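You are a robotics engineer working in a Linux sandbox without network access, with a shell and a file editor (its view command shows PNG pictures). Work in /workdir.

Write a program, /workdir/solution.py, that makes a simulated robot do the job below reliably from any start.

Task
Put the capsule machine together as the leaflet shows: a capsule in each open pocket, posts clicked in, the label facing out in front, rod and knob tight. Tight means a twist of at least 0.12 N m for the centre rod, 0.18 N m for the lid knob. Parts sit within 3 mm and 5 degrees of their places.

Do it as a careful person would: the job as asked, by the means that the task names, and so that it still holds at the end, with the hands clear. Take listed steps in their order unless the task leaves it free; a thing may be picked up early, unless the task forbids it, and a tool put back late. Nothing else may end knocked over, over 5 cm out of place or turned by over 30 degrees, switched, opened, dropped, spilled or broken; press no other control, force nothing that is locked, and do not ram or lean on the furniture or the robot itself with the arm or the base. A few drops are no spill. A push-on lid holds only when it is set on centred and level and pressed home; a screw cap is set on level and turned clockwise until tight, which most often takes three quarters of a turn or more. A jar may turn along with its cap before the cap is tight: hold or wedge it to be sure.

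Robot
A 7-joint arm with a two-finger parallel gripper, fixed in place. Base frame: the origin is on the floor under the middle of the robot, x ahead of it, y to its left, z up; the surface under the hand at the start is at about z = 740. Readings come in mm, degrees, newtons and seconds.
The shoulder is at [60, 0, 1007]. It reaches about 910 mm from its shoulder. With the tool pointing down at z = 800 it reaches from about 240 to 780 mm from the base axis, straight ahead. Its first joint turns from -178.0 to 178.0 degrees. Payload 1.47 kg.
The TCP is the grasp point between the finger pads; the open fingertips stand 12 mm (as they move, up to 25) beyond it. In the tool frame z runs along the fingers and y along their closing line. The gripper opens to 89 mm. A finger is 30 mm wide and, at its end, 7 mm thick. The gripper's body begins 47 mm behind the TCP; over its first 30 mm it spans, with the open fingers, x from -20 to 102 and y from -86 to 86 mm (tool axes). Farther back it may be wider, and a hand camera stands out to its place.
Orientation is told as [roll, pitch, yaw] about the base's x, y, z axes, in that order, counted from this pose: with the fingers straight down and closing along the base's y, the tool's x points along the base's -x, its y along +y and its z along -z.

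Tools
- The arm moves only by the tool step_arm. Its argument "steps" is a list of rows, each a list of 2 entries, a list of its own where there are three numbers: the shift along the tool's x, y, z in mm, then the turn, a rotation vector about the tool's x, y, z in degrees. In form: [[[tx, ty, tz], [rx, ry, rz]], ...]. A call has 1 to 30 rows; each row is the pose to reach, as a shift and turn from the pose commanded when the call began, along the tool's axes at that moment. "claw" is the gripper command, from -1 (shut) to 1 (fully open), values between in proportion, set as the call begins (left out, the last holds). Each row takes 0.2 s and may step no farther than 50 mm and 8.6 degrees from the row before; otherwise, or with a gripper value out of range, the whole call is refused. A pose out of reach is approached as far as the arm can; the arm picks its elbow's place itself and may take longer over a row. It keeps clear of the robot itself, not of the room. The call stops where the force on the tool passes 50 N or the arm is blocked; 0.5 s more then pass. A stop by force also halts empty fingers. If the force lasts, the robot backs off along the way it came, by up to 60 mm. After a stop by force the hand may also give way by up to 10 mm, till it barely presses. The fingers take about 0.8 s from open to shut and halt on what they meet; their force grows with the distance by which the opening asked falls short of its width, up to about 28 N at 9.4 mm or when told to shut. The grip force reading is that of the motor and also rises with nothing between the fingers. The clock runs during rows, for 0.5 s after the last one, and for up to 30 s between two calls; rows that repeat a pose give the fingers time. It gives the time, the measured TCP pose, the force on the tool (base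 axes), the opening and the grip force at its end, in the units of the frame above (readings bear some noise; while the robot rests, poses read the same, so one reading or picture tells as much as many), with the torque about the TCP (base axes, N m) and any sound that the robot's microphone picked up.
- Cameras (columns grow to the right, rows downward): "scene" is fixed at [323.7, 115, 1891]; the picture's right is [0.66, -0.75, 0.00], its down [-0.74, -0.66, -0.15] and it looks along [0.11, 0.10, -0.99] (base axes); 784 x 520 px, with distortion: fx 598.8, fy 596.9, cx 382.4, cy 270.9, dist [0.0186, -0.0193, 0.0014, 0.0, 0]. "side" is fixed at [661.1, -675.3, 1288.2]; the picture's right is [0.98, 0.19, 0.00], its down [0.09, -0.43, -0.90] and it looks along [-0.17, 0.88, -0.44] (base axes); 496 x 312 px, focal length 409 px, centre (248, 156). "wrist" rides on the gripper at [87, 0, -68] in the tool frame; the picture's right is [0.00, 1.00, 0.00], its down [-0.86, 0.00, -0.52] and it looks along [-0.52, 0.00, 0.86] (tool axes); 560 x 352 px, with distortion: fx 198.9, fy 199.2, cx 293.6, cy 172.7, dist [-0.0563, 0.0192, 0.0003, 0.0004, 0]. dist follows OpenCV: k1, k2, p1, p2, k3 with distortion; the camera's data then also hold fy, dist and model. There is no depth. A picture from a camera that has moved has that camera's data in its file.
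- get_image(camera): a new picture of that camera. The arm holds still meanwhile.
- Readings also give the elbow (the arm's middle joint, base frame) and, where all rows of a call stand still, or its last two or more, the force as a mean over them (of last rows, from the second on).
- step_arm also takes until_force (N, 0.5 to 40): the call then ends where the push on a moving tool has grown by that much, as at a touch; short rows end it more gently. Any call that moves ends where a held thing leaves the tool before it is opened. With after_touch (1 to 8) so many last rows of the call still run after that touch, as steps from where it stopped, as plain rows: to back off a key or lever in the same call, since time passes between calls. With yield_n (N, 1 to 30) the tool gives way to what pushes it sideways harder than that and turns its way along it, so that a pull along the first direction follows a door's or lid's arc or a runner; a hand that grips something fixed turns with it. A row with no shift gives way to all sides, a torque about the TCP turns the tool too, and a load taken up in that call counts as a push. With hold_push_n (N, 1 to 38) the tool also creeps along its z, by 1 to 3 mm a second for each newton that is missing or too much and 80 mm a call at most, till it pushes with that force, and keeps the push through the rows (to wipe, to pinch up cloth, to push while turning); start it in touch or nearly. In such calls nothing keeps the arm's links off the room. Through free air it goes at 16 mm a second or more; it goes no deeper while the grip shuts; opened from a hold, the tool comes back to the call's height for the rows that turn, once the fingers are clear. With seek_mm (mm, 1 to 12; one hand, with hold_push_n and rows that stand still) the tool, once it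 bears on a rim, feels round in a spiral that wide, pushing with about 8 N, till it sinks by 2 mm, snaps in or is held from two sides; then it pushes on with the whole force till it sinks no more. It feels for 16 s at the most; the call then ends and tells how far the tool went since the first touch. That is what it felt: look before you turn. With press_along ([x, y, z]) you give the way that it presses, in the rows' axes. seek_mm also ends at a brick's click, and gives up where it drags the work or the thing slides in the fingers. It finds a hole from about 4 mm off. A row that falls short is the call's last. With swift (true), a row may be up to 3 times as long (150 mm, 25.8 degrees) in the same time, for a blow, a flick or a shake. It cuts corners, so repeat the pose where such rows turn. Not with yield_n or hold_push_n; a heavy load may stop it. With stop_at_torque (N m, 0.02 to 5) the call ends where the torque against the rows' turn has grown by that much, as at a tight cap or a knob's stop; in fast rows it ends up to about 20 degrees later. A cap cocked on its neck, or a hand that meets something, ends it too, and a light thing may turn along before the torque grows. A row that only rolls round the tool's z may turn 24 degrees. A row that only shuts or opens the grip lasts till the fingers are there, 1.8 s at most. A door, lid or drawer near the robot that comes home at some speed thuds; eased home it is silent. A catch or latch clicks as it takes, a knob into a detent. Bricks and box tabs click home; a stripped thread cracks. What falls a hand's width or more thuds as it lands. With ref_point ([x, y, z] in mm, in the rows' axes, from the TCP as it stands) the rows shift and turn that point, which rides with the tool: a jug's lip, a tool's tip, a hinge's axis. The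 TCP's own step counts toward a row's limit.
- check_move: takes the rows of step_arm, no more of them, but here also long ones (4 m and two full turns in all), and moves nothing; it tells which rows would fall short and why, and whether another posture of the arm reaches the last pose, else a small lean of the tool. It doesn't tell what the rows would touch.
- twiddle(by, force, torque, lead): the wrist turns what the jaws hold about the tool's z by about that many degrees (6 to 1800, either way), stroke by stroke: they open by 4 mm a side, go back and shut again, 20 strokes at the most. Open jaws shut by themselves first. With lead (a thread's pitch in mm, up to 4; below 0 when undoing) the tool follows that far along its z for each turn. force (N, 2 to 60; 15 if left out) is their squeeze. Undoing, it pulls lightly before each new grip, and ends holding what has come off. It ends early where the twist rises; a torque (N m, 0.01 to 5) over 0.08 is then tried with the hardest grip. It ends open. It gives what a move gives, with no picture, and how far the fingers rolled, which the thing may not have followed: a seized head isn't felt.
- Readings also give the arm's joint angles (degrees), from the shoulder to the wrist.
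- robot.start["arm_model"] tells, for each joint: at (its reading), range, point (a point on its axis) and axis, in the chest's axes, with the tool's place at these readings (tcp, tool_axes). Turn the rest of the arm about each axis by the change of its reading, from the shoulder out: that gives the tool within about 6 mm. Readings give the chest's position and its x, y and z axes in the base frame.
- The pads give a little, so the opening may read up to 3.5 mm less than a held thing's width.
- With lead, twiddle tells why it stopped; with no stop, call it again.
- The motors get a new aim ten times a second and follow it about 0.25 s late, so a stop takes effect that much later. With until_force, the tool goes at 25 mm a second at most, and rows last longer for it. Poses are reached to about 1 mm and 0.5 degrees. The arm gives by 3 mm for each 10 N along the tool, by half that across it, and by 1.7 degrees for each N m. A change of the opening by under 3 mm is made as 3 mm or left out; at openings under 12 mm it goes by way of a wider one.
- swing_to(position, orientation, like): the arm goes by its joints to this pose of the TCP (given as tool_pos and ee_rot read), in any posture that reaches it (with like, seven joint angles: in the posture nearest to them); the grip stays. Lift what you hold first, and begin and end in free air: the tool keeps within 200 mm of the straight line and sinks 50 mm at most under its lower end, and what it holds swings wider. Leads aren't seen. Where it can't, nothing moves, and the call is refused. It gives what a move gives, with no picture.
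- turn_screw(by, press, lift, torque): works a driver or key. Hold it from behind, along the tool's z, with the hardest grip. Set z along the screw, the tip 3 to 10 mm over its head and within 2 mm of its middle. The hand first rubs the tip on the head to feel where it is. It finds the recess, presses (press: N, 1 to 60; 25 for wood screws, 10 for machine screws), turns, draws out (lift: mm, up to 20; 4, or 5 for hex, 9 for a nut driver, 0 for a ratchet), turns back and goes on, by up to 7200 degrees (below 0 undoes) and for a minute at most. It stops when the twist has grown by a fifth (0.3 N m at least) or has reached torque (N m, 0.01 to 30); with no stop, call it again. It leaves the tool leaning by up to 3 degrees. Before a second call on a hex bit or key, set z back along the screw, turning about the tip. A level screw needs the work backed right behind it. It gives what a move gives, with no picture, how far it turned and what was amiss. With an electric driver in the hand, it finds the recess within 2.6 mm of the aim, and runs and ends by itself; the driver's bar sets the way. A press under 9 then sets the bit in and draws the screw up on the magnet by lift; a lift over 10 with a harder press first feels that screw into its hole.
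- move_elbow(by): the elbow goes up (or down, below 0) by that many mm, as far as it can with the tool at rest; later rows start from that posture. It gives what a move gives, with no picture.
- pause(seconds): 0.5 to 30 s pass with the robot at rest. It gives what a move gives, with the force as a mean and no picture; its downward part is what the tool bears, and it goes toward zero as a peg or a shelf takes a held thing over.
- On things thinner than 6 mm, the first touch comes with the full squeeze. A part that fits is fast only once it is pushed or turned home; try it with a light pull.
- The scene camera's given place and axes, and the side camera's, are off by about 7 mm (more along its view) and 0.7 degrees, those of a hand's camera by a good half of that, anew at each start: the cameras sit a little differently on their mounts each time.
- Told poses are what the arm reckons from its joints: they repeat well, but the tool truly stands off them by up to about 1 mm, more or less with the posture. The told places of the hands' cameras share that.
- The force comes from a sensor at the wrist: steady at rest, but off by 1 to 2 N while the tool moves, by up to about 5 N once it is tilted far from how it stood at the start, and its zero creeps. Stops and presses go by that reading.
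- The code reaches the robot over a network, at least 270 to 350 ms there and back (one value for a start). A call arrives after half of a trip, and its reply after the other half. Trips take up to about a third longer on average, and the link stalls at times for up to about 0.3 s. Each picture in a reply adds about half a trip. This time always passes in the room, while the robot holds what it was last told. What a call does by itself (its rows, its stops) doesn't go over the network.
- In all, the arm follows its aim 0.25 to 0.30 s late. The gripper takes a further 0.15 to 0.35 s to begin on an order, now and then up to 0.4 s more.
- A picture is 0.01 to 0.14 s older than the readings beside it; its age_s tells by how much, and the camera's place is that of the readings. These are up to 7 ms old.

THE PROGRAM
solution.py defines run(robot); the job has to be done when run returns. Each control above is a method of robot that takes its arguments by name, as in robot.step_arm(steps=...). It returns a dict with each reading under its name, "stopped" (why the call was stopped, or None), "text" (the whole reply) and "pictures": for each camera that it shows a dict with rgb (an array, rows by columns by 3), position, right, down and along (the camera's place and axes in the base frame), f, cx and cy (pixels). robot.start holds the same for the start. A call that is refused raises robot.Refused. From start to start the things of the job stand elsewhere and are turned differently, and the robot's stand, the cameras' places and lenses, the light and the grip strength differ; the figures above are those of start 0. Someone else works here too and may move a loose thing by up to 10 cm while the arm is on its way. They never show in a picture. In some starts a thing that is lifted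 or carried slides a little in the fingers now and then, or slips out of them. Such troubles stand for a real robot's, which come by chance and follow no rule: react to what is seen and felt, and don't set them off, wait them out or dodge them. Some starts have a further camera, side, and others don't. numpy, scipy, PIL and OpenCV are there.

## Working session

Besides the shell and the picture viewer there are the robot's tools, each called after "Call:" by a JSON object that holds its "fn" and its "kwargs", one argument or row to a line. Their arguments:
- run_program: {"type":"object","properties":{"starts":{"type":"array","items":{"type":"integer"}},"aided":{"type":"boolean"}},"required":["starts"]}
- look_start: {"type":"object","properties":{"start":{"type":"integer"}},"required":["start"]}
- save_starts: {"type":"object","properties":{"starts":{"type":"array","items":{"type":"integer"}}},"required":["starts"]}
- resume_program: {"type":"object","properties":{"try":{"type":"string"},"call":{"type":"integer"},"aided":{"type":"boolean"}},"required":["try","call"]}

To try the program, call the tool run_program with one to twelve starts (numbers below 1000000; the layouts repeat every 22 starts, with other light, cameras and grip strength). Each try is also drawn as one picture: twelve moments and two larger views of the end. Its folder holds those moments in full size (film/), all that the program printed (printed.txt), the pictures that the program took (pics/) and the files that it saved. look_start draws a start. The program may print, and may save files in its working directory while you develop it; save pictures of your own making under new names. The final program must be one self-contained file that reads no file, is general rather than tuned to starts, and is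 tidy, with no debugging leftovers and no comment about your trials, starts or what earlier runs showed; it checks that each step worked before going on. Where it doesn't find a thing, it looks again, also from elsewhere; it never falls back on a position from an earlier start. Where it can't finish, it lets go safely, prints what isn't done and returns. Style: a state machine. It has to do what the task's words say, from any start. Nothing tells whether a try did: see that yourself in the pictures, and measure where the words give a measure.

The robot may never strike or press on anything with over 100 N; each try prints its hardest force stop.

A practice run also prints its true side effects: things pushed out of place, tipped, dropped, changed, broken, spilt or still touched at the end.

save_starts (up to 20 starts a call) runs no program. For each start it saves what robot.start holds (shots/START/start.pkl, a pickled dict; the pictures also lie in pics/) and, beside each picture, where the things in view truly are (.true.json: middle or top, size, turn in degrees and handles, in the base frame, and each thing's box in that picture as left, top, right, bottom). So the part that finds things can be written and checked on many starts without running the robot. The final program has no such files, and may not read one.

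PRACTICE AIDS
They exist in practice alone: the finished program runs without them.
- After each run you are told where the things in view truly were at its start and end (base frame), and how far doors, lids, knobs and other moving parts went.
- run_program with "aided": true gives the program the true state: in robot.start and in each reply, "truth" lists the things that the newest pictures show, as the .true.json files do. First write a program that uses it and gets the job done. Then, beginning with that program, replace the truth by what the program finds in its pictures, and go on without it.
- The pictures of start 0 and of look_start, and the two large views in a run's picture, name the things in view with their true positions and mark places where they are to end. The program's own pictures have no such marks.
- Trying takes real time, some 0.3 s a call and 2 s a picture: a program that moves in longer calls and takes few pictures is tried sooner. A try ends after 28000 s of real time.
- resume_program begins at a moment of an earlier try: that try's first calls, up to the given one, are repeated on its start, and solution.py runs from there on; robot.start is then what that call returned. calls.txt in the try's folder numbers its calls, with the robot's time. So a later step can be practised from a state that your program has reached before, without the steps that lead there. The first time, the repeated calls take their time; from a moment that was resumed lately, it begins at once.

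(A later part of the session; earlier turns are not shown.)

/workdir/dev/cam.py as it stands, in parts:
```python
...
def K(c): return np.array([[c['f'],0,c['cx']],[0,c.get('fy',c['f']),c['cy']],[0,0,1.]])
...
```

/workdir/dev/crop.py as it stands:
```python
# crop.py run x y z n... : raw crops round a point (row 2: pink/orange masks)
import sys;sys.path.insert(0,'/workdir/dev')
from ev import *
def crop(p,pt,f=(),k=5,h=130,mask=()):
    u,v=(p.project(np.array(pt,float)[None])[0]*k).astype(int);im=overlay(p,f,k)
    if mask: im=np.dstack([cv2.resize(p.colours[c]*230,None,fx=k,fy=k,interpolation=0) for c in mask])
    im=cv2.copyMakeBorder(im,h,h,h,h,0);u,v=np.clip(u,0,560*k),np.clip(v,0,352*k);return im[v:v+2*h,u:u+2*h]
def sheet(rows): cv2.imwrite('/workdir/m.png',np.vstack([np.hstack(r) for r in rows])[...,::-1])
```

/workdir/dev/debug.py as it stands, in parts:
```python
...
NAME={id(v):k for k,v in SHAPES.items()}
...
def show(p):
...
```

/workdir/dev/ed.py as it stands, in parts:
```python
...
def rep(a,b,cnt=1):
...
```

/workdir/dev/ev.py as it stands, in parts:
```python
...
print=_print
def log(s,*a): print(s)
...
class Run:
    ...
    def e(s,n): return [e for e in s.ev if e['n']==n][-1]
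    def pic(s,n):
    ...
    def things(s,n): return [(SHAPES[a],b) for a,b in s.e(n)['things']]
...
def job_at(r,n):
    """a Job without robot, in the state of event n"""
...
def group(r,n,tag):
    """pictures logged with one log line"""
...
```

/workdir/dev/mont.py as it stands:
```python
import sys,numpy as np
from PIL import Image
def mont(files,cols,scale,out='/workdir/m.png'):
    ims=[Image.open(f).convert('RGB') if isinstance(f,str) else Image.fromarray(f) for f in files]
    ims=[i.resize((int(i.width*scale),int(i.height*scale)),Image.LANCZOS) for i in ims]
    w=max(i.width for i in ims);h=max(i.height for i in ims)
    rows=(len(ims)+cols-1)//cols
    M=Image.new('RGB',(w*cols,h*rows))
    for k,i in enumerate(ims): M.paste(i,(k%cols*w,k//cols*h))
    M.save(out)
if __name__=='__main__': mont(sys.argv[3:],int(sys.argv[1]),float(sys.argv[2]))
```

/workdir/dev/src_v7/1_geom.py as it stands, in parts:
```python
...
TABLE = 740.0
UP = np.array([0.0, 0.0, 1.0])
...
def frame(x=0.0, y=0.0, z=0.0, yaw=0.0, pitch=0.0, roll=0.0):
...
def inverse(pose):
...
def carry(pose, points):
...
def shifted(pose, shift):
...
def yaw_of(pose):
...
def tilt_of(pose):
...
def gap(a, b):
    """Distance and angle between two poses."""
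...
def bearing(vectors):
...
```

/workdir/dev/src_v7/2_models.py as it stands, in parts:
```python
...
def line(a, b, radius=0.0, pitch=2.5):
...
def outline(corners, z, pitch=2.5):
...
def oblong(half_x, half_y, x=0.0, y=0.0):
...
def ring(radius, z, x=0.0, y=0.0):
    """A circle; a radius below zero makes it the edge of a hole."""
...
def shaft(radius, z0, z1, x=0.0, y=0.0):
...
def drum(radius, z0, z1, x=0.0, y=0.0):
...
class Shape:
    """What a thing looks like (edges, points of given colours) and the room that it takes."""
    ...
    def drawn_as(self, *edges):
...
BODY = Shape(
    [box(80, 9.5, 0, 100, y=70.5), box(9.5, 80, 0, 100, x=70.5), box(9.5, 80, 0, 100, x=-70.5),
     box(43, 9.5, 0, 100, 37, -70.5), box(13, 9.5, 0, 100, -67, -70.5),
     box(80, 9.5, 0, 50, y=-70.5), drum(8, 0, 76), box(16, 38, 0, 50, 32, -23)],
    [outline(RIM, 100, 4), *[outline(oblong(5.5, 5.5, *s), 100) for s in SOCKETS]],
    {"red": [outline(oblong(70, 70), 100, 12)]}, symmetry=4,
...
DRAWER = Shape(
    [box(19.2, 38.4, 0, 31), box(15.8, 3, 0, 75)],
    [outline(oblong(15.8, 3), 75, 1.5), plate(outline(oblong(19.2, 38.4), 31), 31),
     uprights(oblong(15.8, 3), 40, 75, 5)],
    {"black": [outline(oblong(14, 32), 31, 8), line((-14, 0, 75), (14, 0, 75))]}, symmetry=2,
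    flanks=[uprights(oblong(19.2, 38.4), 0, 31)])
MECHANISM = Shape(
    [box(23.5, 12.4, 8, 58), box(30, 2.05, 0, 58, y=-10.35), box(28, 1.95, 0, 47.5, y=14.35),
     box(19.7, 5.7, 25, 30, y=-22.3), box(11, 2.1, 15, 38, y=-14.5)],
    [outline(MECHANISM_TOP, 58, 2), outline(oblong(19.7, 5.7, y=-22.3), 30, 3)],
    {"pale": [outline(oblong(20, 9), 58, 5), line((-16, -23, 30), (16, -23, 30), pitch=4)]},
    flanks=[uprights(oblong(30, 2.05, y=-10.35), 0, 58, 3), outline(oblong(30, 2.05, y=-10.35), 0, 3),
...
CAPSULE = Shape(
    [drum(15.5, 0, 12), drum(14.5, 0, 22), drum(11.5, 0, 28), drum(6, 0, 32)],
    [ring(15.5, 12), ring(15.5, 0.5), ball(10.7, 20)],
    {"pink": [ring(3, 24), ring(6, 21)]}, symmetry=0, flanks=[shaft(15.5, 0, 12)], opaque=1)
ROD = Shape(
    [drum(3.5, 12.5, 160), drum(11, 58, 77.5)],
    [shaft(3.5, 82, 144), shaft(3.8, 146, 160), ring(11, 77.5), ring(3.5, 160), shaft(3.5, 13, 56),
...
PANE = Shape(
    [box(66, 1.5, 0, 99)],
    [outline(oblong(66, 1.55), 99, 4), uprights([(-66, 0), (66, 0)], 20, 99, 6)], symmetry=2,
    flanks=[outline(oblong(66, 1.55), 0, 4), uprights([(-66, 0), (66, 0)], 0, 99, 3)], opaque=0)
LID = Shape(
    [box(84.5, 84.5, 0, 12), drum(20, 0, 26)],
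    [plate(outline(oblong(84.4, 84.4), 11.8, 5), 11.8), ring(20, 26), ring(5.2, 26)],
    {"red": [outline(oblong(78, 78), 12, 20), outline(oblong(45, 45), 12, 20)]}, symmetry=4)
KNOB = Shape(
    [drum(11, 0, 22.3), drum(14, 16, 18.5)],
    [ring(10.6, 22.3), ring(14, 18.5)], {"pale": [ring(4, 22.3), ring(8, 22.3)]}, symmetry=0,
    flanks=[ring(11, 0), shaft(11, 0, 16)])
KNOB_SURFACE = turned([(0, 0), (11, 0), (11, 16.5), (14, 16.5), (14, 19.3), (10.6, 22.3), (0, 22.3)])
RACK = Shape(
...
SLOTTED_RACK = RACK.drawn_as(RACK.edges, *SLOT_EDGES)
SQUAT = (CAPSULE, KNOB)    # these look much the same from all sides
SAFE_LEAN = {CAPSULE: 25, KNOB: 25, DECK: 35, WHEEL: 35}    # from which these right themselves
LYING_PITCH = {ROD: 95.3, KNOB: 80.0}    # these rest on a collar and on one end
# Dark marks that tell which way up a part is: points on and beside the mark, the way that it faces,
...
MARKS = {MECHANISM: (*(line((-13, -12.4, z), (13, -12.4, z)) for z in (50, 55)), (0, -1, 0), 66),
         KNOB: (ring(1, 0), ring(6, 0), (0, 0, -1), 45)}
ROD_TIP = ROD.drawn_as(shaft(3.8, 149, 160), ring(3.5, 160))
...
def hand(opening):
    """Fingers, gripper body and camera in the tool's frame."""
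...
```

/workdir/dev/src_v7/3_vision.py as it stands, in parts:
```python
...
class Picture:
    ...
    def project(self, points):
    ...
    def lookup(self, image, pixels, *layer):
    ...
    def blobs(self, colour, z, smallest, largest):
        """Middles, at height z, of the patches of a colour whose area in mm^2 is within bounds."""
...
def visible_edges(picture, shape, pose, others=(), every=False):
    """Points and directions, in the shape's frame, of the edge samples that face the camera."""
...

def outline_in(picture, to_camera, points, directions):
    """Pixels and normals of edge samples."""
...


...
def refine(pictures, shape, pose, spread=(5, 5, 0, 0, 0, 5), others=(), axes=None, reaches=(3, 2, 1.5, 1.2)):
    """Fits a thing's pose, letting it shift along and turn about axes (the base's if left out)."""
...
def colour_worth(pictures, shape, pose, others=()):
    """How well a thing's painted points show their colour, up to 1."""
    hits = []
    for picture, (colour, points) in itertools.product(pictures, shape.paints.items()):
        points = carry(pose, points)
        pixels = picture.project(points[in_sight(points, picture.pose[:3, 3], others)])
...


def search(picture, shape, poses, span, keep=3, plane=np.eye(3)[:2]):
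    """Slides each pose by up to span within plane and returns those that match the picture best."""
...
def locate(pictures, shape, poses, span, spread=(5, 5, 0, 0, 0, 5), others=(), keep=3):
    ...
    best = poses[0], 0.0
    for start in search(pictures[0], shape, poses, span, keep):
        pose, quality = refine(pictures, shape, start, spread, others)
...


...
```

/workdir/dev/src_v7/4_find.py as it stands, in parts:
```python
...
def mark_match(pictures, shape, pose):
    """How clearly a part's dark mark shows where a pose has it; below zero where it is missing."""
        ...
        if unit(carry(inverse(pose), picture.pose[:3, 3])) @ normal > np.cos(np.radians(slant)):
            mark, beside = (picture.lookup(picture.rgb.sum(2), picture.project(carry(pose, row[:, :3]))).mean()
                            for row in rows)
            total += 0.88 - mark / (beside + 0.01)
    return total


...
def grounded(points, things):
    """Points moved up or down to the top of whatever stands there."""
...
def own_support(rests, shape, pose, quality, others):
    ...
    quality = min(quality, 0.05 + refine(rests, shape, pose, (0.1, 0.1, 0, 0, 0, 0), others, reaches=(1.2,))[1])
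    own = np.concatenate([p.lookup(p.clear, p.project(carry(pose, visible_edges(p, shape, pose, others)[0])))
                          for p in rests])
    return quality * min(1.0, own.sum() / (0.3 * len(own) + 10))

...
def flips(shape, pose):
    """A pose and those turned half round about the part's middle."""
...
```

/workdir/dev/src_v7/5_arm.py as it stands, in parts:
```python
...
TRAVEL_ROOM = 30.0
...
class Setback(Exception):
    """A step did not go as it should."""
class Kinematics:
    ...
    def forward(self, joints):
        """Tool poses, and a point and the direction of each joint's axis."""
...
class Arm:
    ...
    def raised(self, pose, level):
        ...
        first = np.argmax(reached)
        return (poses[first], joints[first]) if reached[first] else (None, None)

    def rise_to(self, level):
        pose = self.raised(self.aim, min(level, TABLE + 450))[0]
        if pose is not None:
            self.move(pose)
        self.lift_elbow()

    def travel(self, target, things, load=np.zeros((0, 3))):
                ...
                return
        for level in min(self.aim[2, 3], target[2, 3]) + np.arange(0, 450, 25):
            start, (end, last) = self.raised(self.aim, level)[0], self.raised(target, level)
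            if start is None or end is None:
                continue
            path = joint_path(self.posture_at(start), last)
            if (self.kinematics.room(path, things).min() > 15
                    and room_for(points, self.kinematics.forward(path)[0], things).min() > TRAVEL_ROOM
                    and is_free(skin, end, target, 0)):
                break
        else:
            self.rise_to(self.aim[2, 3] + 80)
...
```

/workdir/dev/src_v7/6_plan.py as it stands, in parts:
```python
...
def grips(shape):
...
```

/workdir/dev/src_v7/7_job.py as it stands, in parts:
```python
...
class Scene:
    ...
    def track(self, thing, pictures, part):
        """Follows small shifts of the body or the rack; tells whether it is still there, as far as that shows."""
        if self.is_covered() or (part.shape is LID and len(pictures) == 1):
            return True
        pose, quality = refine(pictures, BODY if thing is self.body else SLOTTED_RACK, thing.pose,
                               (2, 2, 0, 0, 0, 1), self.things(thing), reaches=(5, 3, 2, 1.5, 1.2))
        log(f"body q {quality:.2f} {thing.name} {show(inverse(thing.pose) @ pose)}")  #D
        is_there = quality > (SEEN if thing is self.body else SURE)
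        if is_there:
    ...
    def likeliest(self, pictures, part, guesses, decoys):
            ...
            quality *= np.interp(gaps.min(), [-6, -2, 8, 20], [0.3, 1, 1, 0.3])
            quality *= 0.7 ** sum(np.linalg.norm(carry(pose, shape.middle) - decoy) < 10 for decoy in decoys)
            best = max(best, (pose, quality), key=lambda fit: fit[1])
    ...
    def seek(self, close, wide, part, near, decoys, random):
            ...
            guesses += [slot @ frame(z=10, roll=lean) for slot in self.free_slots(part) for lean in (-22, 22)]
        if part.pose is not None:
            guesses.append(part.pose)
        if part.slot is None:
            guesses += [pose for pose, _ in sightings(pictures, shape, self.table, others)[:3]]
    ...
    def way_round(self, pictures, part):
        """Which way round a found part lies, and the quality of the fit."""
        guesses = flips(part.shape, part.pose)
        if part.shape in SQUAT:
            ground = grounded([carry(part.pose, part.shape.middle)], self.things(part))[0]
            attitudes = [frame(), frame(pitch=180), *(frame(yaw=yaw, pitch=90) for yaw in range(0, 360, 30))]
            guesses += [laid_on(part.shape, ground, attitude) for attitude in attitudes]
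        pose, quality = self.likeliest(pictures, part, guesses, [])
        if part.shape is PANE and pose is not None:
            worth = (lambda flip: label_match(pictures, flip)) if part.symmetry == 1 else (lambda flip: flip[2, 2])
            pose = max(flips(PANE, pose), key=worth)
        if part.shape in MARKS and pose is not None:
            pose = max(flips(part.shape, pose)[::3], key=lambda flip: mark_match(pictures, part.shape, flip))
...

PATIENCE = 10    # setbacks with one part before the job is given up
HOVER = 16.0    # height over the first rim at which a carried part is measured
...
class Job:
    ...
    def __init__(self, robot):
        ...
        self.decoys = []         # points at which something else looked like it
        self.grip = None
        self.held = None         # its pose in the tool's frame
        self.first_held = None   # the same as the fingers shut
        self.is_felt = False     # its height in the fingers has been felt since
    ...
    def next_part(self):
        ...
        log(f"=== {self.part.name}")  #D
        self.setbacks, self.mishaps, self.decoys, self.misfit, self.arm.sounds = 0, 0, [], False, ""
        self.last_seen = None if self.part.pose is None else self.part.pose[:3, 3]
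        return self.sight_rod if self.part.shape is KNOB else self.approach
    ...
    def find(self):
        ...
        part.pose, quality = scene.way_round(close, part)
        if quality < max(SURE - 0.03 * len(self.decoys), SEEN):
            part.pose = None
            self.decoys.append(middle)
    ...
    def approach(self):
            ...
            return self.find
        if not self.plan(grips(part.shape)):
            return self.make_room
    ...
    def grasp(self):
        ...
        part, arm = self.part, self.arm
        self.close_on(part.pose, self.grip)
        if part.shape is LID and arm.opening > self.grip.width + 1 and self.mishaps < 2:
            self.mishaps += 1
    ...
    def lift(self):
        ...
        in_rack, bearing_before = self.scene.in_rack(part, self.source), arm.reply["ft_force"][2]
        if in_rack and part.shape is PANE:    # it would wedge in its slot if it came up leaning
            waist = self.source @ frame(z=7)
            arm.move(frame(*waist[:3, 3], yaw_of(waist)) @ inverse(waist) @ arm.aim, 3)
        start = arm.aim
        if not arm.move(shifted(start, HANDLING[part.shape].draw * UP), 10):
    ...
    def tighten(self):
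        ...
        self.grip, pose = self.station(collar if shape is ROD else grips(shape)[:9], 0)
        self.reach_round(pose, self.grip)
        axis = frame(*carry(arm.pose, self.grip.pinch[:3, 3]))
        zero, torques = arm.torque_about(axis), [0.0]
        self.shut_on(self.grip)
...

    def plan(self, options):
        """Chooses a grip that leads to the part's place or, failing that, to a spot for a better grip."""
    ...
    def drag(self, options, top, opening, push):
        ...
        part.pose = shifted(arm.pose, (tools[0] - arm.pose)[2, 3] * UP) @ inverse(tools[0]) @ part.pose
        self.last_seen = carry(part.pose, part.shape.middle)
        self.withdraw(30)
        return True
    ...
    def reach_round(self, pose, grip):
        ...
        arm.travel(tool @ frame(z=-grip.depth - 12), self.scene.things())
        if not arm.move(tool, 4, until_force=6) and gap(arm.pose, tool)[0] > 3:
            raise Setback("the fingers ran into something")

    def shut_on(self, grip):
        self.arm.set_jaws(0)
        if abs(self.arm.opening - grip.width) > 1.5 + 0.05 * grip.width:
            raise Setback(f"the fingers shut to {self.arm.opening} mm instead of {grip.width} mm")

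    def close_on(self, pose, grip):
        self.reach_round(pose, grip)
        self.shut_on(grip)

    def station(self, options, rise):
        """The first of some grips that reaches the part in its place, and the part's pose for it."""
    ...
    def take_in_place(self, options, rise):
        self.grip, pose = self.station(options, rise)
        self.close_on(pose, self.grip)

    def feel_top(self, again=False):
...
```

View /workdir/m.png

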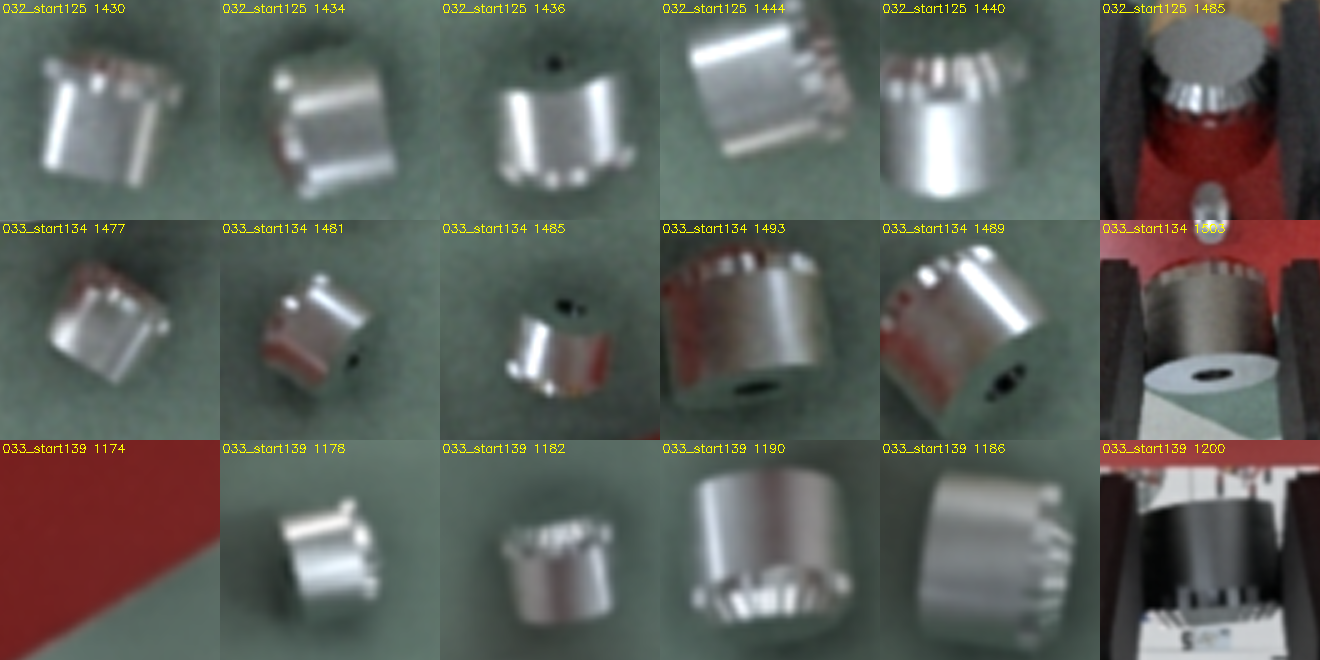

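```bash
cd /workdir; cat dev/t16.py; python3 - <<'EOF'
import sys;sys.path.insert(0,'/workdir/dev')
from crop import *
r=Run('033_start134')
for n in (1630,1651,1674):
    ps=group(r,n,'confirm');P=[e for e in r.ev if e['n']==n and e['tag']=='confirm'][0]['fits'][0][1];P=frame(*P[:2,3],762.3)
    print([(R,round(float(refine(ps,KNOB.drawn_as(ring(R,22.3)),P@frame(z=-22.3),(3,3,0,0,0,0),reaches=(3,2,1.5,1))[1]),2)) for R in (11,12,12.5,13,13.5,14,14.5)])
    p=ps[0];Q=refine(ps,KNOB.drawn_as(ring(13,22.3)),P@frame(z=-22.3),(3,3,0,0,0,0))[0]
    print([(R,round(float(p.lookup(p.rgb[...,0],p.project(carry(Q,ring(R,22.3)[:,:3]))).mean()),2)) for R in (0,2,3,3.5,4,5,11,12,12.5,13,13.5,14,15)])
rows=[]
for nm,n in (('033_start134',1503),('032_start125',1485),('033_start139',1200)):
    r=Run(nm);p=r.pic(n);P=r.e(n)['fits'][0][1]
    sh=Shape([drum(1,0,22)],[ring(13.3,0),ring(13.3,16),ring(14,18.5),ring(10.6,22.3)])
    if n==1503: P=flips(KNOB,P)[3]
    rows.append(crop(p,carry(P,KNOB.middle),[(sh,P)],k=6,h=220))
sheet([rows])
EOF
```

```text
# t16.py part run... : replay seek and way_round
import sys;sys.path.insert(0,'/workdir/dev')
from ev import *
import ev
ev.log=lambda *a:None
for s in sys.argv[2:]:
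  r=Run(s.replace('_','_start'));pose=None
  for i,e in enumerate(r.ev):
    if sys.argv[1] not in e['part'] or e['tag'] not in('search','confirm') or (i+1<len(r.ev) and r.ev[i+1]['tag']==e['tag']): continue
    j=job_at(r,e['n']);p=j.part;pics=group(r,e['n'],e['tag']);t=time.time()
    if e['tag']=='search':
        k=i
        while r.ev[k-1]['tag']=='search': k-=1
        pics=[r.pic(x['n']) for x in r.ev[k:i+1]]
        near=np.mean([x.pose[:3,3]+200*x.pose[:3,2] for x in pics[:3]],0)
        pose,q=j.scene.seek(pics[:-3],pics[-3:],p,near,[],j.random);out=pose
    elif pose is not None:
        p.pose=pose;out,q=j.scene.way_round(pics,p)
    print(s,e['n'],e['tag'],f'{q:.2f}',out is not None and f'{carry(out,p.shape.middle).round()} {bearing(out[:3,2])%360:.0f} {tilt_of(out):.0f}',f'{time.time()-t:.0f}s',flush=True)
[(11, 0.41), (12, 0.42), (12.5, 0.45), (13, 0.48), (13.5, 0.7), (14, 1.0), (14.5, 0.91)]
[(0, 0.4), (2, 0.35), (3, 0.49), (3.5, 0.53), (4, 0.64), (5, 0.79), (11, 0.95), (12, 0.94), (12.5, 0.93), (13, 0.89), (13.5, 0.85), (14, 0.8), (15, 0.7)]
[(11, 0.42), (12, 0.4), (12.5, 0.33), (13, 0.38), (13.5, 0.93), (14, 0.99), (14.5, 1.0)]
[(0, 0.26), (2, 0.31), (3, 0.38), (3.5, 0.54), (4, 0.59), (5, 0.89), (11, 1.01), (12, 1.0), (12.5, 0.98), (13, 0.95), (13.5, 0.88), (14, 0.79), (15, 0.63)]
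[(11, 0.38), (12, 0.47), (12.5, 0.48), (13, 0.47), (13.5, 0.76), (14, 1.0), (14.5, 0.87)]
[(0, 0.35), (2, 0.35), (3, 0.48), (3.5, 0.52), (4, 0.62), (5, 0.82), (11, 0.96), (12, 0.95), (12.5, 0.94), (13, 0.91), (13.5, 0.85), (14, 0.81), (15, 0.68)]
```

View /workdir/m.png

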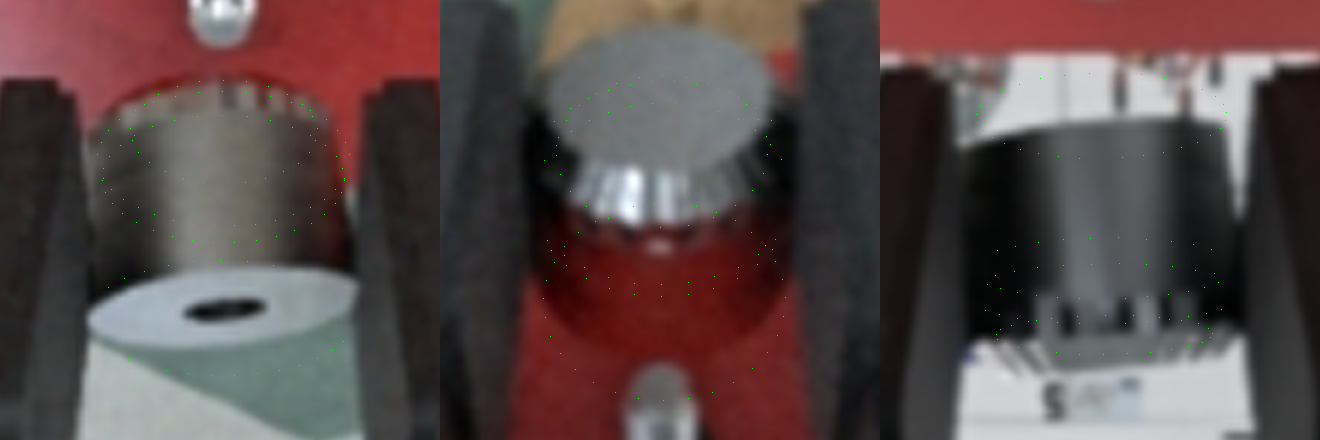

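```bash
cd /workdir; cat dev/ed.py; cat > /tmp/e1.py <<'EOF'
import sys;sys.path.insert(0,'/workdir/dev')
from ed import *
rep('''    [drum(11, 0, 22.3), drum(14, 16, 18.5)],''','''    [drum(14, 0, 18.5), drum(11, 0, 22.3)],''')
rep('''    flanks=[ring(11, 0), shaft(11, 0, 16)])
KNOB_SURFACE''','''    flanks=[ring(14, 0), shaft(14, 0, 18)])
# The knob as it shows: its sides mirror the table, so it looks slimmer than it is.
KNOB_SURFACE''')
rep('''LYING_PITCH = {ROD: 95.3, KNOB: 80.0} ''','''LYING_PITCH = {ROD: 95.3, CAPSULE: 97.0} ''')
rep('''KNOB: (ring(1, 0), ring(6, 0), (0, 0, -1), 45)}''','''KNOB: (np.vstack([ring(radius, 0) for radius in (2, 4, 6)]), ring(10, 0), (0, 0, -1), 66)}''')
rep('''            mark, beside = (picture.lookup(picture.rgb.sum(2), picture.project(carry(pose, row[:, :3]))).mean()
                            for row in rows)
            total += 0.88 - mark / (beside + 0.01)''','''            mark, beside = (picture.lookup(picture.rgb.sum(2), picture.project(carry(pose, row[:, :3]))) for row in rows)
            total += 0.82 - np.percentile(mark, 15) / (np.median(beside) + 0.01)''')
rep('''{"black": [outline(oblong(14, 32), 31, 8), line((-14, 0, 75), (14, 0, 75))]}''','''{"black": [outline(oblong(14, 32), 25, 8), line((-13, 0, 70), (13, 0, 70))]}''')
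rep('''{"pale": [outline(oblong(20, 9), 58, 5), line((-16, -23, 30), (16, -23, 30), pitch=4)]}''','''{"pale": [outline(oblong(20, 9), 55, 5), line((-16, -23, 29), (16, -23, 29), pitch=4)]}''')
rep('''    hits = []
    for picture, (colour, points) in itertools.product(pictures, shape.paints.items()):
''','''    hits, paints = [], CAPSULE_FOOT if shape is CAPSULE and tilt_of(pose) > 135 else shape.paints
    for picture, (colour, points) in itertools.product(pictures, paints.items()):
''')
rep('''ROD = Shape(
''','''CAPSULE_FOOT = {"orange": ring(10, 0)[:, :3]}    # all that shows of one that stands on its head
ROD = Shape(
''')
rep('''        if part.pose is not None:
            guesses.append(part.pose)
''','''        if shape is CAPSULE:
            guesses += [frame(*seed, pitch=180) for picture in wide
                        for seed in picture.blobs("orange", TABLE + shape.height, 550, 1300)]
        if part.pose is not None:
            guesses.append(part.pose)
''')
rep('''    for start in search(pictures[0], shape, poses, span, keep):''','''    for start in (poses[0], *search(pictures[0], shape, poses, span, keep)):''')
rep('''        guesses = flips(part.shape, part.pose)
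        if part.shape in SQUAT:
            ground = grounded([carry(part.pose, part.shape.middle)], self.things(part))[0]
            attitudes = [frame(), frame(pitch=180), *(frame(yaw=yaw, pitch=90) for yaw in range(0, 360, 30))]
            guesses += [laid_on(part.shape, ground, attitude) for attitude in attitudes]
''','''        guesses = flips(part.shape, part.pose)
        ground = grounded([carry(part.pose, part.shape.middle)], self.things(part))[0]
        if part.shape in SQUAT:
            attitudes = [frame(), frame(pitch=180), *(frame(yaw=yaw, pitch=90) for yaw in range(0, 360, 30))]
            guesses += [laid_on(part.shape, ground, attitude) for attitude in attitudes]
        if part.shape in (DRAWER, MECHANISM):
            lying = [laid_on(part.shape, ground, frame(yaw=yaw, pitch=90) @ frame(yaw=side))
                     for yaw in range(0, 360, 10) for side in range(0, 360 // part.symmetry, 90)]
            guesses += [pose for picture in pictures for pose in search(picture, part.shape, lying, 30)]
''')
rep('''def outline_in(''','''def edges_shown(pictures, shape, pose, others):
    """For each edge sample that faces a camera, whether its picture shows it."""
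    return np.concatenate([p.lookup(p.clear, p.project(carry(pose, visible_edges(p, shape, pose, others)[0])))
                           for p in pictures])


def outline_in(''')
rep('''    own = np.concatenate([p.lookup(p.clear, p.project(carry(pose, visible_edges(p, shape, pose, others)[0])))
                          for p in rests])
''','''    own = edges_shown(rests, shape, pose, others)
''')
rep('''        if self.is_covered() or (part.shape is LID and len(pictures) == 1):
            return True
        pose, quality = refine(pictures, BODY if thing is self.body else SLOTTED_RACK, thing.pose,
                               (2, 2, 0, 0, 0, 1), self.things(thing), reaches=(5, 3, 2, 1.5, 1.2))
''','''        shape, others = BODY if thing is self.body else SLOTTED_RACK, self.things(thing)
        if (self.is_covered() or (part.shape is LID and len(pictures) == 1)
                or edges_shown(pictures, shape, thing.pose, others).sum() < 25):
            return True
        pose, quality = refine(pictures, shape, thing.pose, (2, 2, 0, 0, 0, 1), others, reaches=(5, 3, 2, 1.5, 1.2))
''')
rep('''        is_there = quality > (SEEN if thing is self.body else SURE)''','''        is_there = quality > SEEN + 0.04 * gap(pose, thing.pose)[0] * (thing is self.rack)''')
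rep('''        if quality < max(SURE - 0.03 * len(self.decoys), SEEN):
            part.pose = None''','''        if quality < SEEN or (quality < SURE - 0.03 * len(self.decoys) and not scene.in_rack(part, part.pose)):
            part.pose = None''')
# grips that failed
rep('''        self.grip = None
''','''        self.grip = None
        self.failed_grips = []   # those that did not get hold of it where it lies now
''')
rep('''        self.setbacks, self.mishaps, self.decoys, self.misfit, self.arm.sounds = 0, 0, [], False, ""
''','''        self.setbacks, self.mishaps, self.decoys, self.failed_grips = 0, 0, [], []
        self.misfit, self.arm.sounds = False, ""
''')
rep('''self.plan(grips(part.shape))''','''self.plan(self.fresh_grips())''',2)
rep('''    def plan(self, options):''','''    def fresh_grips(self):
        """The part's grips, without those that are much like one that has failed twice."""
        return [grip for grip in grips(self.part.shape)
                if sum(max(gap(grip.tool, failed.tool)) < 12 for failed in self.failed_grips) < 2]

    def plan(self, options):''')
rep('''        self.close_on(part.pose, self.grip)
        if part.shape is LID''','''        self.failed_grips.append(self.grip)
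        if part.shape is PANE and self.scene.in_rack(part, part.pose):
            self.straddle_pane()
        else:
            self.reach_round(part.pose, self.grip)
        self.decoys.append(self.last_seen)
        self.shut_on(self.grip)
        self.decoys, self.failed_grips = self.decoys[:-1], []
        if part.shape is LID''')
rep('''        if in_rack and part.shape is PANE:    # it would wedge in its slot if it came up leaning
            waist = self.source @ frame(z=7)
            arm.move(frame(*waist[:3, 3], yaw_of(waist)) @ inverse(waist) @ arm.aim, 3)
''','')
rep('''        if not arm.move(tool, 4, until_force=6) and gap(arm.pose, tool)[0] > 3:
            raise Setback("the fingers ran into something")
''','''        self.feel_way_to(tool)

    def feel_way_to(self, tool):
        slack = 3 if len(self.failed_grips) < 2 else 7
        if not self.arm.move(tool, 4, until_force=6) and gap(self.arm.pose, tool)[0] > slack:
            raise Setback("the fingers ran into something")

    def straddle_pane(self):
        """Pushes a pane in the rack upright by its very top before the fingers go down round it.
        Leaning, it may be too near the next one, and would wedge in its slot as it came up."""
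        part, grip = self.part, self.grip
        waist = part.pose @ frame(z=7)
        upright = frame(*waist[:3, 3], yaw_of(waist)) @ frame(z=-7)
        shallow = shifted(upright, (PANE.height - 4.5 - carry(grip.tool, hand(grip.wide).skin)[:, 2].min()) * UP)
        self.reach_round(shifted(shallow, carry(part.pose - upright, PANE.height * UP)), grip)
        self.feel_way_to(shallow @ grip.tool)
        self.feel_way_to(upright @ grip.tool)
        part.pose = upright
''')
rep('''    def close_on(self, pose, grip):
        self.reach_round(pose, grip)
        self.shut_on(grip)

''','')
rep('''        self.close_on(pose, self.grip)
''','''        self.reach_round(pose, self.grip)
        self.shut_on(self.grip)
''')
rep('''        self.last_seen = carry(part.pose, part.shape.middle)
        self.withdraw(30)''','''        self.last_seen, self.failed_grips = carry(part.pose, part.shape.middle), []
        self.withdraw(30)''')
rep('''PATIENCE = 10 ''','''PATIENCE = 16 ''')
rep('''        return (poses[first], joints[first]) if reached[first] else (None, None)''','''        return (poses[first], joints[first]) if reached[first] else None''')
rep('''        pose = self.raised(self.aim, min(level, TABLE + 450))[0]
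        if pose is not None:
            self.move(pose)
''','''        higher = self.raised(self.aim, min(level, TABLE + 450))
        if higher:
            self.move(higher[0])
''')
rep('''        for level in min(self.aim[2, 3], target[2, 3]) + np.arange(0, 450, 25):
            start, (end, last) = self.raised(self.aim, level)[0], self.raised(target, level)
            if start is None or end is None:
                continue
            path = joint_path(self.posture_at(start), last)
            if (self.kinematics.room(path, things).min() > 15
                    and room_for(points, self.kinematics.forward(path)[0], things).min() > TRAVEL_ROOM
                    and is_free(skin, end, target, 0)):
                break
''','''        start, end, last = self.aim, None, None
        for level in min(self.aim[2, 3], target[2, 3]) + np.arange(0, 450, 25):
            start = (self.raised(self.aim, level) or [start])[0]
            end, last = self.raised(target, level) or (end, last)
            if end is None:
                continue
            path = joint_path(self.posture_at(start), last)
            room = np.minimum(room_for(points, self.kinematics.forward(path)[0], things),
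                              self.kinematics.room(path, things) + 15)
            wanted = min(room[0] - 2, TRAVEL_ROOM) if start[2, 3] > TABLE + 380 else TRAVEL_ROOM
            if room.min() > wanted and is_free(skin, end, target, 0):
                break
''')
EOF
python3 /tmp/e1.py; python3 - <<'EOF'
import sys;sys.path.insert(0,'/workdir/dev')
from ev import *
r=Run('033_start132');j=job_at(r,264);K=j.arm.kinematics
q=np.array([[23,17,111,112,-90,91,106.]]);P=K.forward(q)[0]
for t in j.scene.things(): 
    a,b=K.room(q,[t])[0],room_for(hand(88.8).skin,P,[t])[0]
    if a<30 or b<34: print(NAME[id(t[0])],a,b,show(t[1]))
EOF
```

```text
import glob
def rep(a,b,cnt=1):
    hits=[f for f in glob.glob('/workdir/dev/src/*.py') if a in open(f).read()]
    assert len(hits)==1,(hits,a)
    s=open(hits[0]).read();assert s.count(a)==cnt,(s.count(a),a);open(hits[0],'w').write(s.replace(a,b))
def repdef(name,new):
    import re
    pat=re.compile(r'^( *)(def|class) '+name+r'\b.*\n(?:(?:\1 +.*)?\n)*',re.M)
    hits=[f for f in glob.glob('/workdir/dev/src/*.py') if pat.search(open(f).read())]
    assert len(hits)==1,(hits,name)
    s=open(hits[0]).read();assert len(pat.findall(s))==1,name;m=pat.search(s)
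    open(hits[0],'w').write(s[:m.start()]+(new.strip('\n')+('\n\n' if m.group(1) else '\n\n\n') if new else '')+s[m.end():])
PEDESTAL 6.869596100760461 35.0 [0.0 0.0 740.0 / 0.0 0.0 0.0]
```

```bash
cd /workdir; cat > /tmp/e2.py <<'EOF'
import sys;sys.path.insert(0,'/workdir/dev')
from ed import *
rep('''        self.decoys.append(self.last_seen)
        self.shut_on(self.grip)
        self.decoys, self.failed_grips = self.decoys[:-1], []
''','''        self.shut_on(self.grip)
        self.failed_grips = []
''')
rep('''        self.arm.set_jaws(0)
        if abs(''','''        self.arm.set_jaws(0)
        if self.arm.opening < 1:
            self.decoys.append(self.last_seen)
        if abs(''')
rep('''0.7 ** sum(np.linalg.norm(carry(pose, shape.middle) - decoy) < 10 for decoy in decoys)''','''0.7 ** min(sum(np.linalg.norm(carry(pose, shape.middle) - decoy) < 10 for decoy in decoys), 2)''')
EOF
python3 /tmp/e2.py; cat dev/t15.py; cat > dev/t19.py <<'EOF'
# replay way_round at each confirm (from the logged search pose)
import sys;sys.path.insert(0,'/workdir/dev')
from ev import *
import ev
ev.log=lambda *a:None
for d in sorted(glob.glob('/workdir/runs/03[1-9]_*')):
    if sys.argv[1] not in ' '.join(l for l in open(d+'/log.txt') if 'slipped' in l): continue
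    r=Run(d.split('/')[-1]);k=0
    for n in [int(l.split('@')[0]) for l in open(d+'/log.txt') if ' confirm ' in l]:
        es=[e for e in r.ev if e['n']==n and e['tag']=='confirm']
        if not es or sys.argv[1] not in es[0]['part']: continue
        k+=1
        if k>int(sys.argv[2]): break
        e=es[0];j=job_at(r,n);sc=j.scene;ps=group(r,n,'confirm');sh=j.part.shape
        j.part.pose=[x for x in r.ev if x['n']<=n and x['tag']=='search' and x['fits']][-1]['fits'][0][1]
        P,q=sc.way_round(ps,j.part);old=e['fits'][0][1]
        f=lambda P:f'{carry(P,sh.middle).round()} {bearing(P[:3,2]):.0f} {tilt_of(P):.0f}'
        tr=[(x['centre'],x['yaw'],x['tilt']) for x in (e['truth'] or []) if sys.argv[1] in x['name']]
        print(d[-12:],n,'old',f(old),'new %.2f'%q,f(P),[round(float(mark_match(ps,sh,x)),2) for x in flips(sh,P)[::3]] if sh in MARKS else '',tr if len(tr)<2 else '',flush=True)
EOF
(timeout 570 python3 dev/t19.py knob 3 > /tmp/a.txt; timeout 300 python3 dev/t19.py drawer 2 >> /tmp/a.txt) & timeout 570 python3 dev/t19.py mech 3 > /tmp/b.txt; wait; cat /tmp/a.txt /tmp/b.txt | sed 's/\.0\b//g;s/\. / /g'
```

```text
# t15.py part run... : replay way_round from the search result, against the truth
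import sys;sys.path.insert(0,'/workdir/dev')
from ev import *
import ev
ev.log=lambda *a:None
for s in sys.argv[2:]:
  r=Run(s.replace('_','_start'));last=None
  for i,e in enumerate(r.ev):
    if e['tag']=='search' and e['fits']: last=e
    if e['tag']=='confirm' and sys.argv[1] in e['part'] and (i+1==len(r.ev) or r.ev[i+1]['tag']!='confirm'):
        j=job_at(r,e['n']);p=j.part;p.pose=last['fits'][0][1];pics=group(r,e['n'],'confirm')
        pose,q=j.scene.way_round(pics,p)
        T=[t for x in r.ev[i-2:i+1] for t in (x['truth'] or []) if sys.argv[1] in t['name']]
        m=carry(pose,p.shape.middle) if pose is not None else np.zeros(3)
        t=min(T,key=lambda t:np.linalg.norm(t['centre']-m),default=None)
        qs=[round(j.scene.likeliest(pics,p,[f],[])[1],2) for f in flips(p.shape,pose)] if pose is not None and q>.5 else ''
        print(s,e['n'],f'{q:.2f}',pose is not None and show(pose),m.round(),np.array(qs),t and (t['centre'],t['yaw'],t['tilt']),flush=True)
032_start115 993 old [ 401 -274  754.] -47 90 new 0.61 [ 404 -279  751.] 0 0 [0, -0.23] []
032_start115 1047 old [ 401 -277  754.] -56 90 new 0.60 [ 403 -278  751.] 0 0 [0, -0.11] []
032_start115 1075 old [183 204 761.] 41 92 new 0.40 [188 212 751.] 0 0 [0, -0.3] []
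032_start121 1122 old [588  36 751.] 0 0 new 0.79 [588  36 751.] 0 0 [0, -0.57] []
032_start121 1166 old [549 322 975.] -144 2 new 0.83 [549 322 975.] -14 2 [0, -0.41] []
032_start124 1230 old [ 416 -318  956.] 72 1 new 0.80 [ 416 -318  956.] 20 0 [0, -0.45] []
032_start125 1354 old [748 706 754.] -76 90 new 0.37 [741 707 751.] 0 0 [0, -0.47] []
032_start125 1380 old [737 373 754.] 36 90 new 0.43 [739 367 754.] 40 90 [0, 0] []
032_start125 1409 old [591  31 751.] 0 0 new 0.66 [591  31 751.] 0 0 [0, -0.46] []
033_start130 797 old [ 424 -340  751.] 0 0 new 0.82 [ 424 -340  751.] 0 0 [0, -0.52] []
033_start131 1516 old [ 491 -262  956.] -22 1 new 0.78 [ 491 -262  956.] -22 1 [0, -0.43] []
033_start133 1400 old [514 211 956.] 135 1 new 0.81 [514 211 956.] 135 1 [0, -0.41] []
033_start134 1485 old [623  88 753.] -115 80 new 0.60 [619  89 751.] 0 0 [0, -0.44] []
033_start134 1630 old [603 -24 755.] 106 179 new 0.67 [603 -24 755.] 106 179 [1.33, 0] []
033_start134 1651 old [539 -44 751.] -90 180 new 0.65 [539 -44 751.] -90 180 [1.36, 0] []
033_start136 1392 old [246 -54 751.] 140 0 new 0.36 [258 -41 751.] 0 0 [0, -0.44] []
033_start136 1406 old [ 387 -201  751.] 0 0 new 0.71 [ 387 -201  751.] 0 0 [0, -0.3] []
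033_start136 1425 old [ 387 -203  753.] -50 80 new 0.67 [ 387 -201  751.] 0 0 [0, -0.5] []
033_start139 1182 old [ 439 -393  753.] -110 80 new 0.63 [ 445 -391  751.] 0 0 [0, -0.59] []
033_start141 1247 old [ 504 -160  955.] 129 3 new 0.84 [ 504 -160  955.] 129 3 [0, -0.41] []
032_start112 39 old [444 102 777.] 0 0 new 0.81 [444 102 777.] 0 0  [([444, 101, 777], 22, 0)]
032_start113 41 old [596 131 778.] 0 0 new 0.76 [596 131 778.] 0 0  [([596, 132, 777], -124, 0)]
032_start116 45 old [ 532 -293  877.] 148 2 new 0.65 [ 532 -293  877.] 148 2  [([532, -293, 878], 132, 0)]
032_start124 51 old [ 287 -181  778.] 0 0 new 0.81 [ 287 -181  778.] 0 0  [([287, -181, 777], 177, 0)]
033_start131 41 old [ 342 -260  778.] 0 0 new 0.86 [ 342 -260  778.] 0 0  [([342, -259, 777], 77, 0)]
033_start132 46 old [521  88 783.] -33 88 new 0.58 [508  70 759.] -129 90  [([508, 70, 761], -130, 90)]
033_start132 64 old [513  73 759.] -25 90 new 0.56 [508  70 759.] -129 90  [([508, 70, 761], -130, 90)]
033_start133 46 old [356 192 778.] 0 0 new 0.82 [356 192 778.] 0 0  [([357, 193, 777], -63, 0)]
033_start137 40 old [ 357 -322  778.] 0 0 new 0.83 [ 357 -322  778.] 0 0  [([356, -321, 777], -103, 0)]
033_start137 64 old [ 484 -202  790.] -13 90 new 0.62 [ 484 -202  790.] -13 90  [([483, -203, 790], -102, 90)]
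033_start139 41 old [ 382 -305  777.] 0 0 new 0.78 [ 382 -305  777.] 0 0  [([382, -306, 777], 59, 0)]
033_start140 40 old [502 285 834.] 163 66 new 0.28 [517 272 828.] -28 90  [([501, 286, 832], -109, 62)]
033_start140 52 old [523 262 821.] -43 124 new 0.36 [531 271 816.] -22 128  [([501, 286, 832], -109, 62)]
033_start141 40 old [ 373 -209  777.] 0 0 new 0.88 [ 373 -209  777.] 0 0  [([373, -209, 777], -118, 0)]
032_start114 64 old [ 481 -365  762.] 173 90 new 0.86 [ 481 -365  762.] -7 90 [1.7, 0.49] [([481, -365, 762], -97, 90)]
032_start114 96 old [ 444 -352  769.] 0 0 new 0.66 [ 444 -352  769.] 0 0 [0, 0] [([445, -352, 769], -135, 180)]
032_start118 66 old [621 128 762.] -141 90 new 0.88 [621 128 765.] 39 88 [1.76, 0.45] [([620, 127, 765], -51, 86)]
032_start118 100 old [532 119 769.] 148 180 new 0.68 [531 120 769.] 0 0 [0, 0] [([531, 119, 769], -132, 180)]
032_start118 117 old [532 119 769.] -89 180 new 0.65 [531 120 769.] 0 0 [0, 0] [([531, 119, 769], -132, 180)]
032_start119 67 old [ 427 -309  762.] 92 90 new 0.86 [ 428 -309  762.] -88 90 [1.36, 0.51] [([428, -310, 762], -178, 90)]
032_start119 105 old [272   3 769.] 9 180 new 0.25 [248  39 770.] 89 90 [0, 0] [([58, -500, 30], 54, 90)]
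032_start119 124 old [272  73 769.] 0 0 new 0.30 [241 105 762.] -1 90 [0, -0.24] [([58, -500, 30], 54, 90)]
032_start120 56 old [ 309 -163  769.] 0 0 new 0.93 [ 309 -163  769.] 0 0 [0, 0] [([309, -163, 769], 176, 0)]
032_start120 89 old [ 304 -227  762.] 86 90 new 0.84 [ 304 -227  762.] -94 90 [1.8, 0.67] [([303, -227, 762], 176, 90)]
032_start120 122 old [471 352 769.] 0 0 new 0.71 [471 352 769.] 0 0 [0, 0] [([471, 352, 769], -92, 180)]
032_start121 59 old [489 197 769.] 0 0 new 0.88 [489 197 769.] 0 0 [0, 0] [([490, 197, 769], 33, 0)]
033_start132 235 old [480 235 839.] -65 79 new 0.35 [472 231 840.] 114 100 [0, 0] [([475, 235, 850], 18, 101)]
033_start132 247 old [475 235 851.] 114 102 new 0.72 [475 235 851.] 114 102 [1.17, 0.43] [([475, 235, 850], 18, 101)]
033_start135 64 old [445 169 762.] 138 90 new 0.78 [445 169 762.] 138 90 [1.22, 0.54] [([444, 169, 762], 48, 90)]
033_start135 84 old [492 119 762.] 137 90 new 0.76 [492 119 762.] 137 90 [1.23, 0.43] [([491, 119, 762], 47, 90)]
033_start135 116 old [620  76 762.] 62 90 new 0.66 [620  76 762.] 62 90 [1.13, 0.72] [([620, 77, 762], -28, 90)]
033_start136 65 old [ 497 -305  769.] -83 90 new 0.79 [ 497 -305  769.] -83 90 [1.25, 0.43] [([497, -304, 768], -173, 90)]
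033_start136 81 old [ 497 -305  769.] -83 87 new 0.76 [ 497 -305  769.] -83 87 [1.27, 0.35] [([497, -304, 768], -173, 90)]
033_start136 118 old [ 360 -624  769.] 0 0 new 0.88 [ 360 -624  769.] 0 0 [0.18, 0.01] [([360, -623, 769], -90, 0)]
033_start137 240 old [ 335 -654  763.] -118 92 new 0.86 [ 334 -654  762.] -119 90 [1.73, 0.45] [([334, -654, 762], 151, 90)]
033_start137 257 old [ 335 -654  763.] -119 93 new 0.88 [ 335 -654  764.] -118 93 [1.66, 0.51] [([334, -654, 762], 151, 90)]
033_start137 274 old [ 335 -654  762.] -118 92 new 0.86 [ 335 -654  762.] -118 93 [1.71, 0.61] [([334, -654, 762], 151, 90)]
033_start140 180 old [417 429 773.] 112 0 new 0.31 [406 430 774.] -54 90 [0, 0] [([594, 279, 784], -42, 90)]
033_start140 198 old [441 418 782.] -100 35 new 0.32 [437 418 773.] -99 180 [0, 0] [([594, 279, 784], -42, 90)]
033_start140 228 old [439 424 773.] -68 0 new 0.32 [436 428 773.] -75 0 [0, 0] [([594, 279, 784], -42, 90)]
033_start141 87 old [ 423 -197  769.] 0 0 new 0.40 [ 424 -167  762.] -98 90 [0, 0] [([426, -201, 769], -98, 90)]
033_start141 99 old [ 427 -177  779.] -95 80 new 0.45 [ 424 -210  762.] 81 90 [0, 0] [([426, -201, 769], -98, 90)]
033_start141 111 old [ 426 -199  777.] 100 160 new 0.47 [ 419 -208  762.] 82 90 [0, 0] [([426, -201, 769], -98, 90)]
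```

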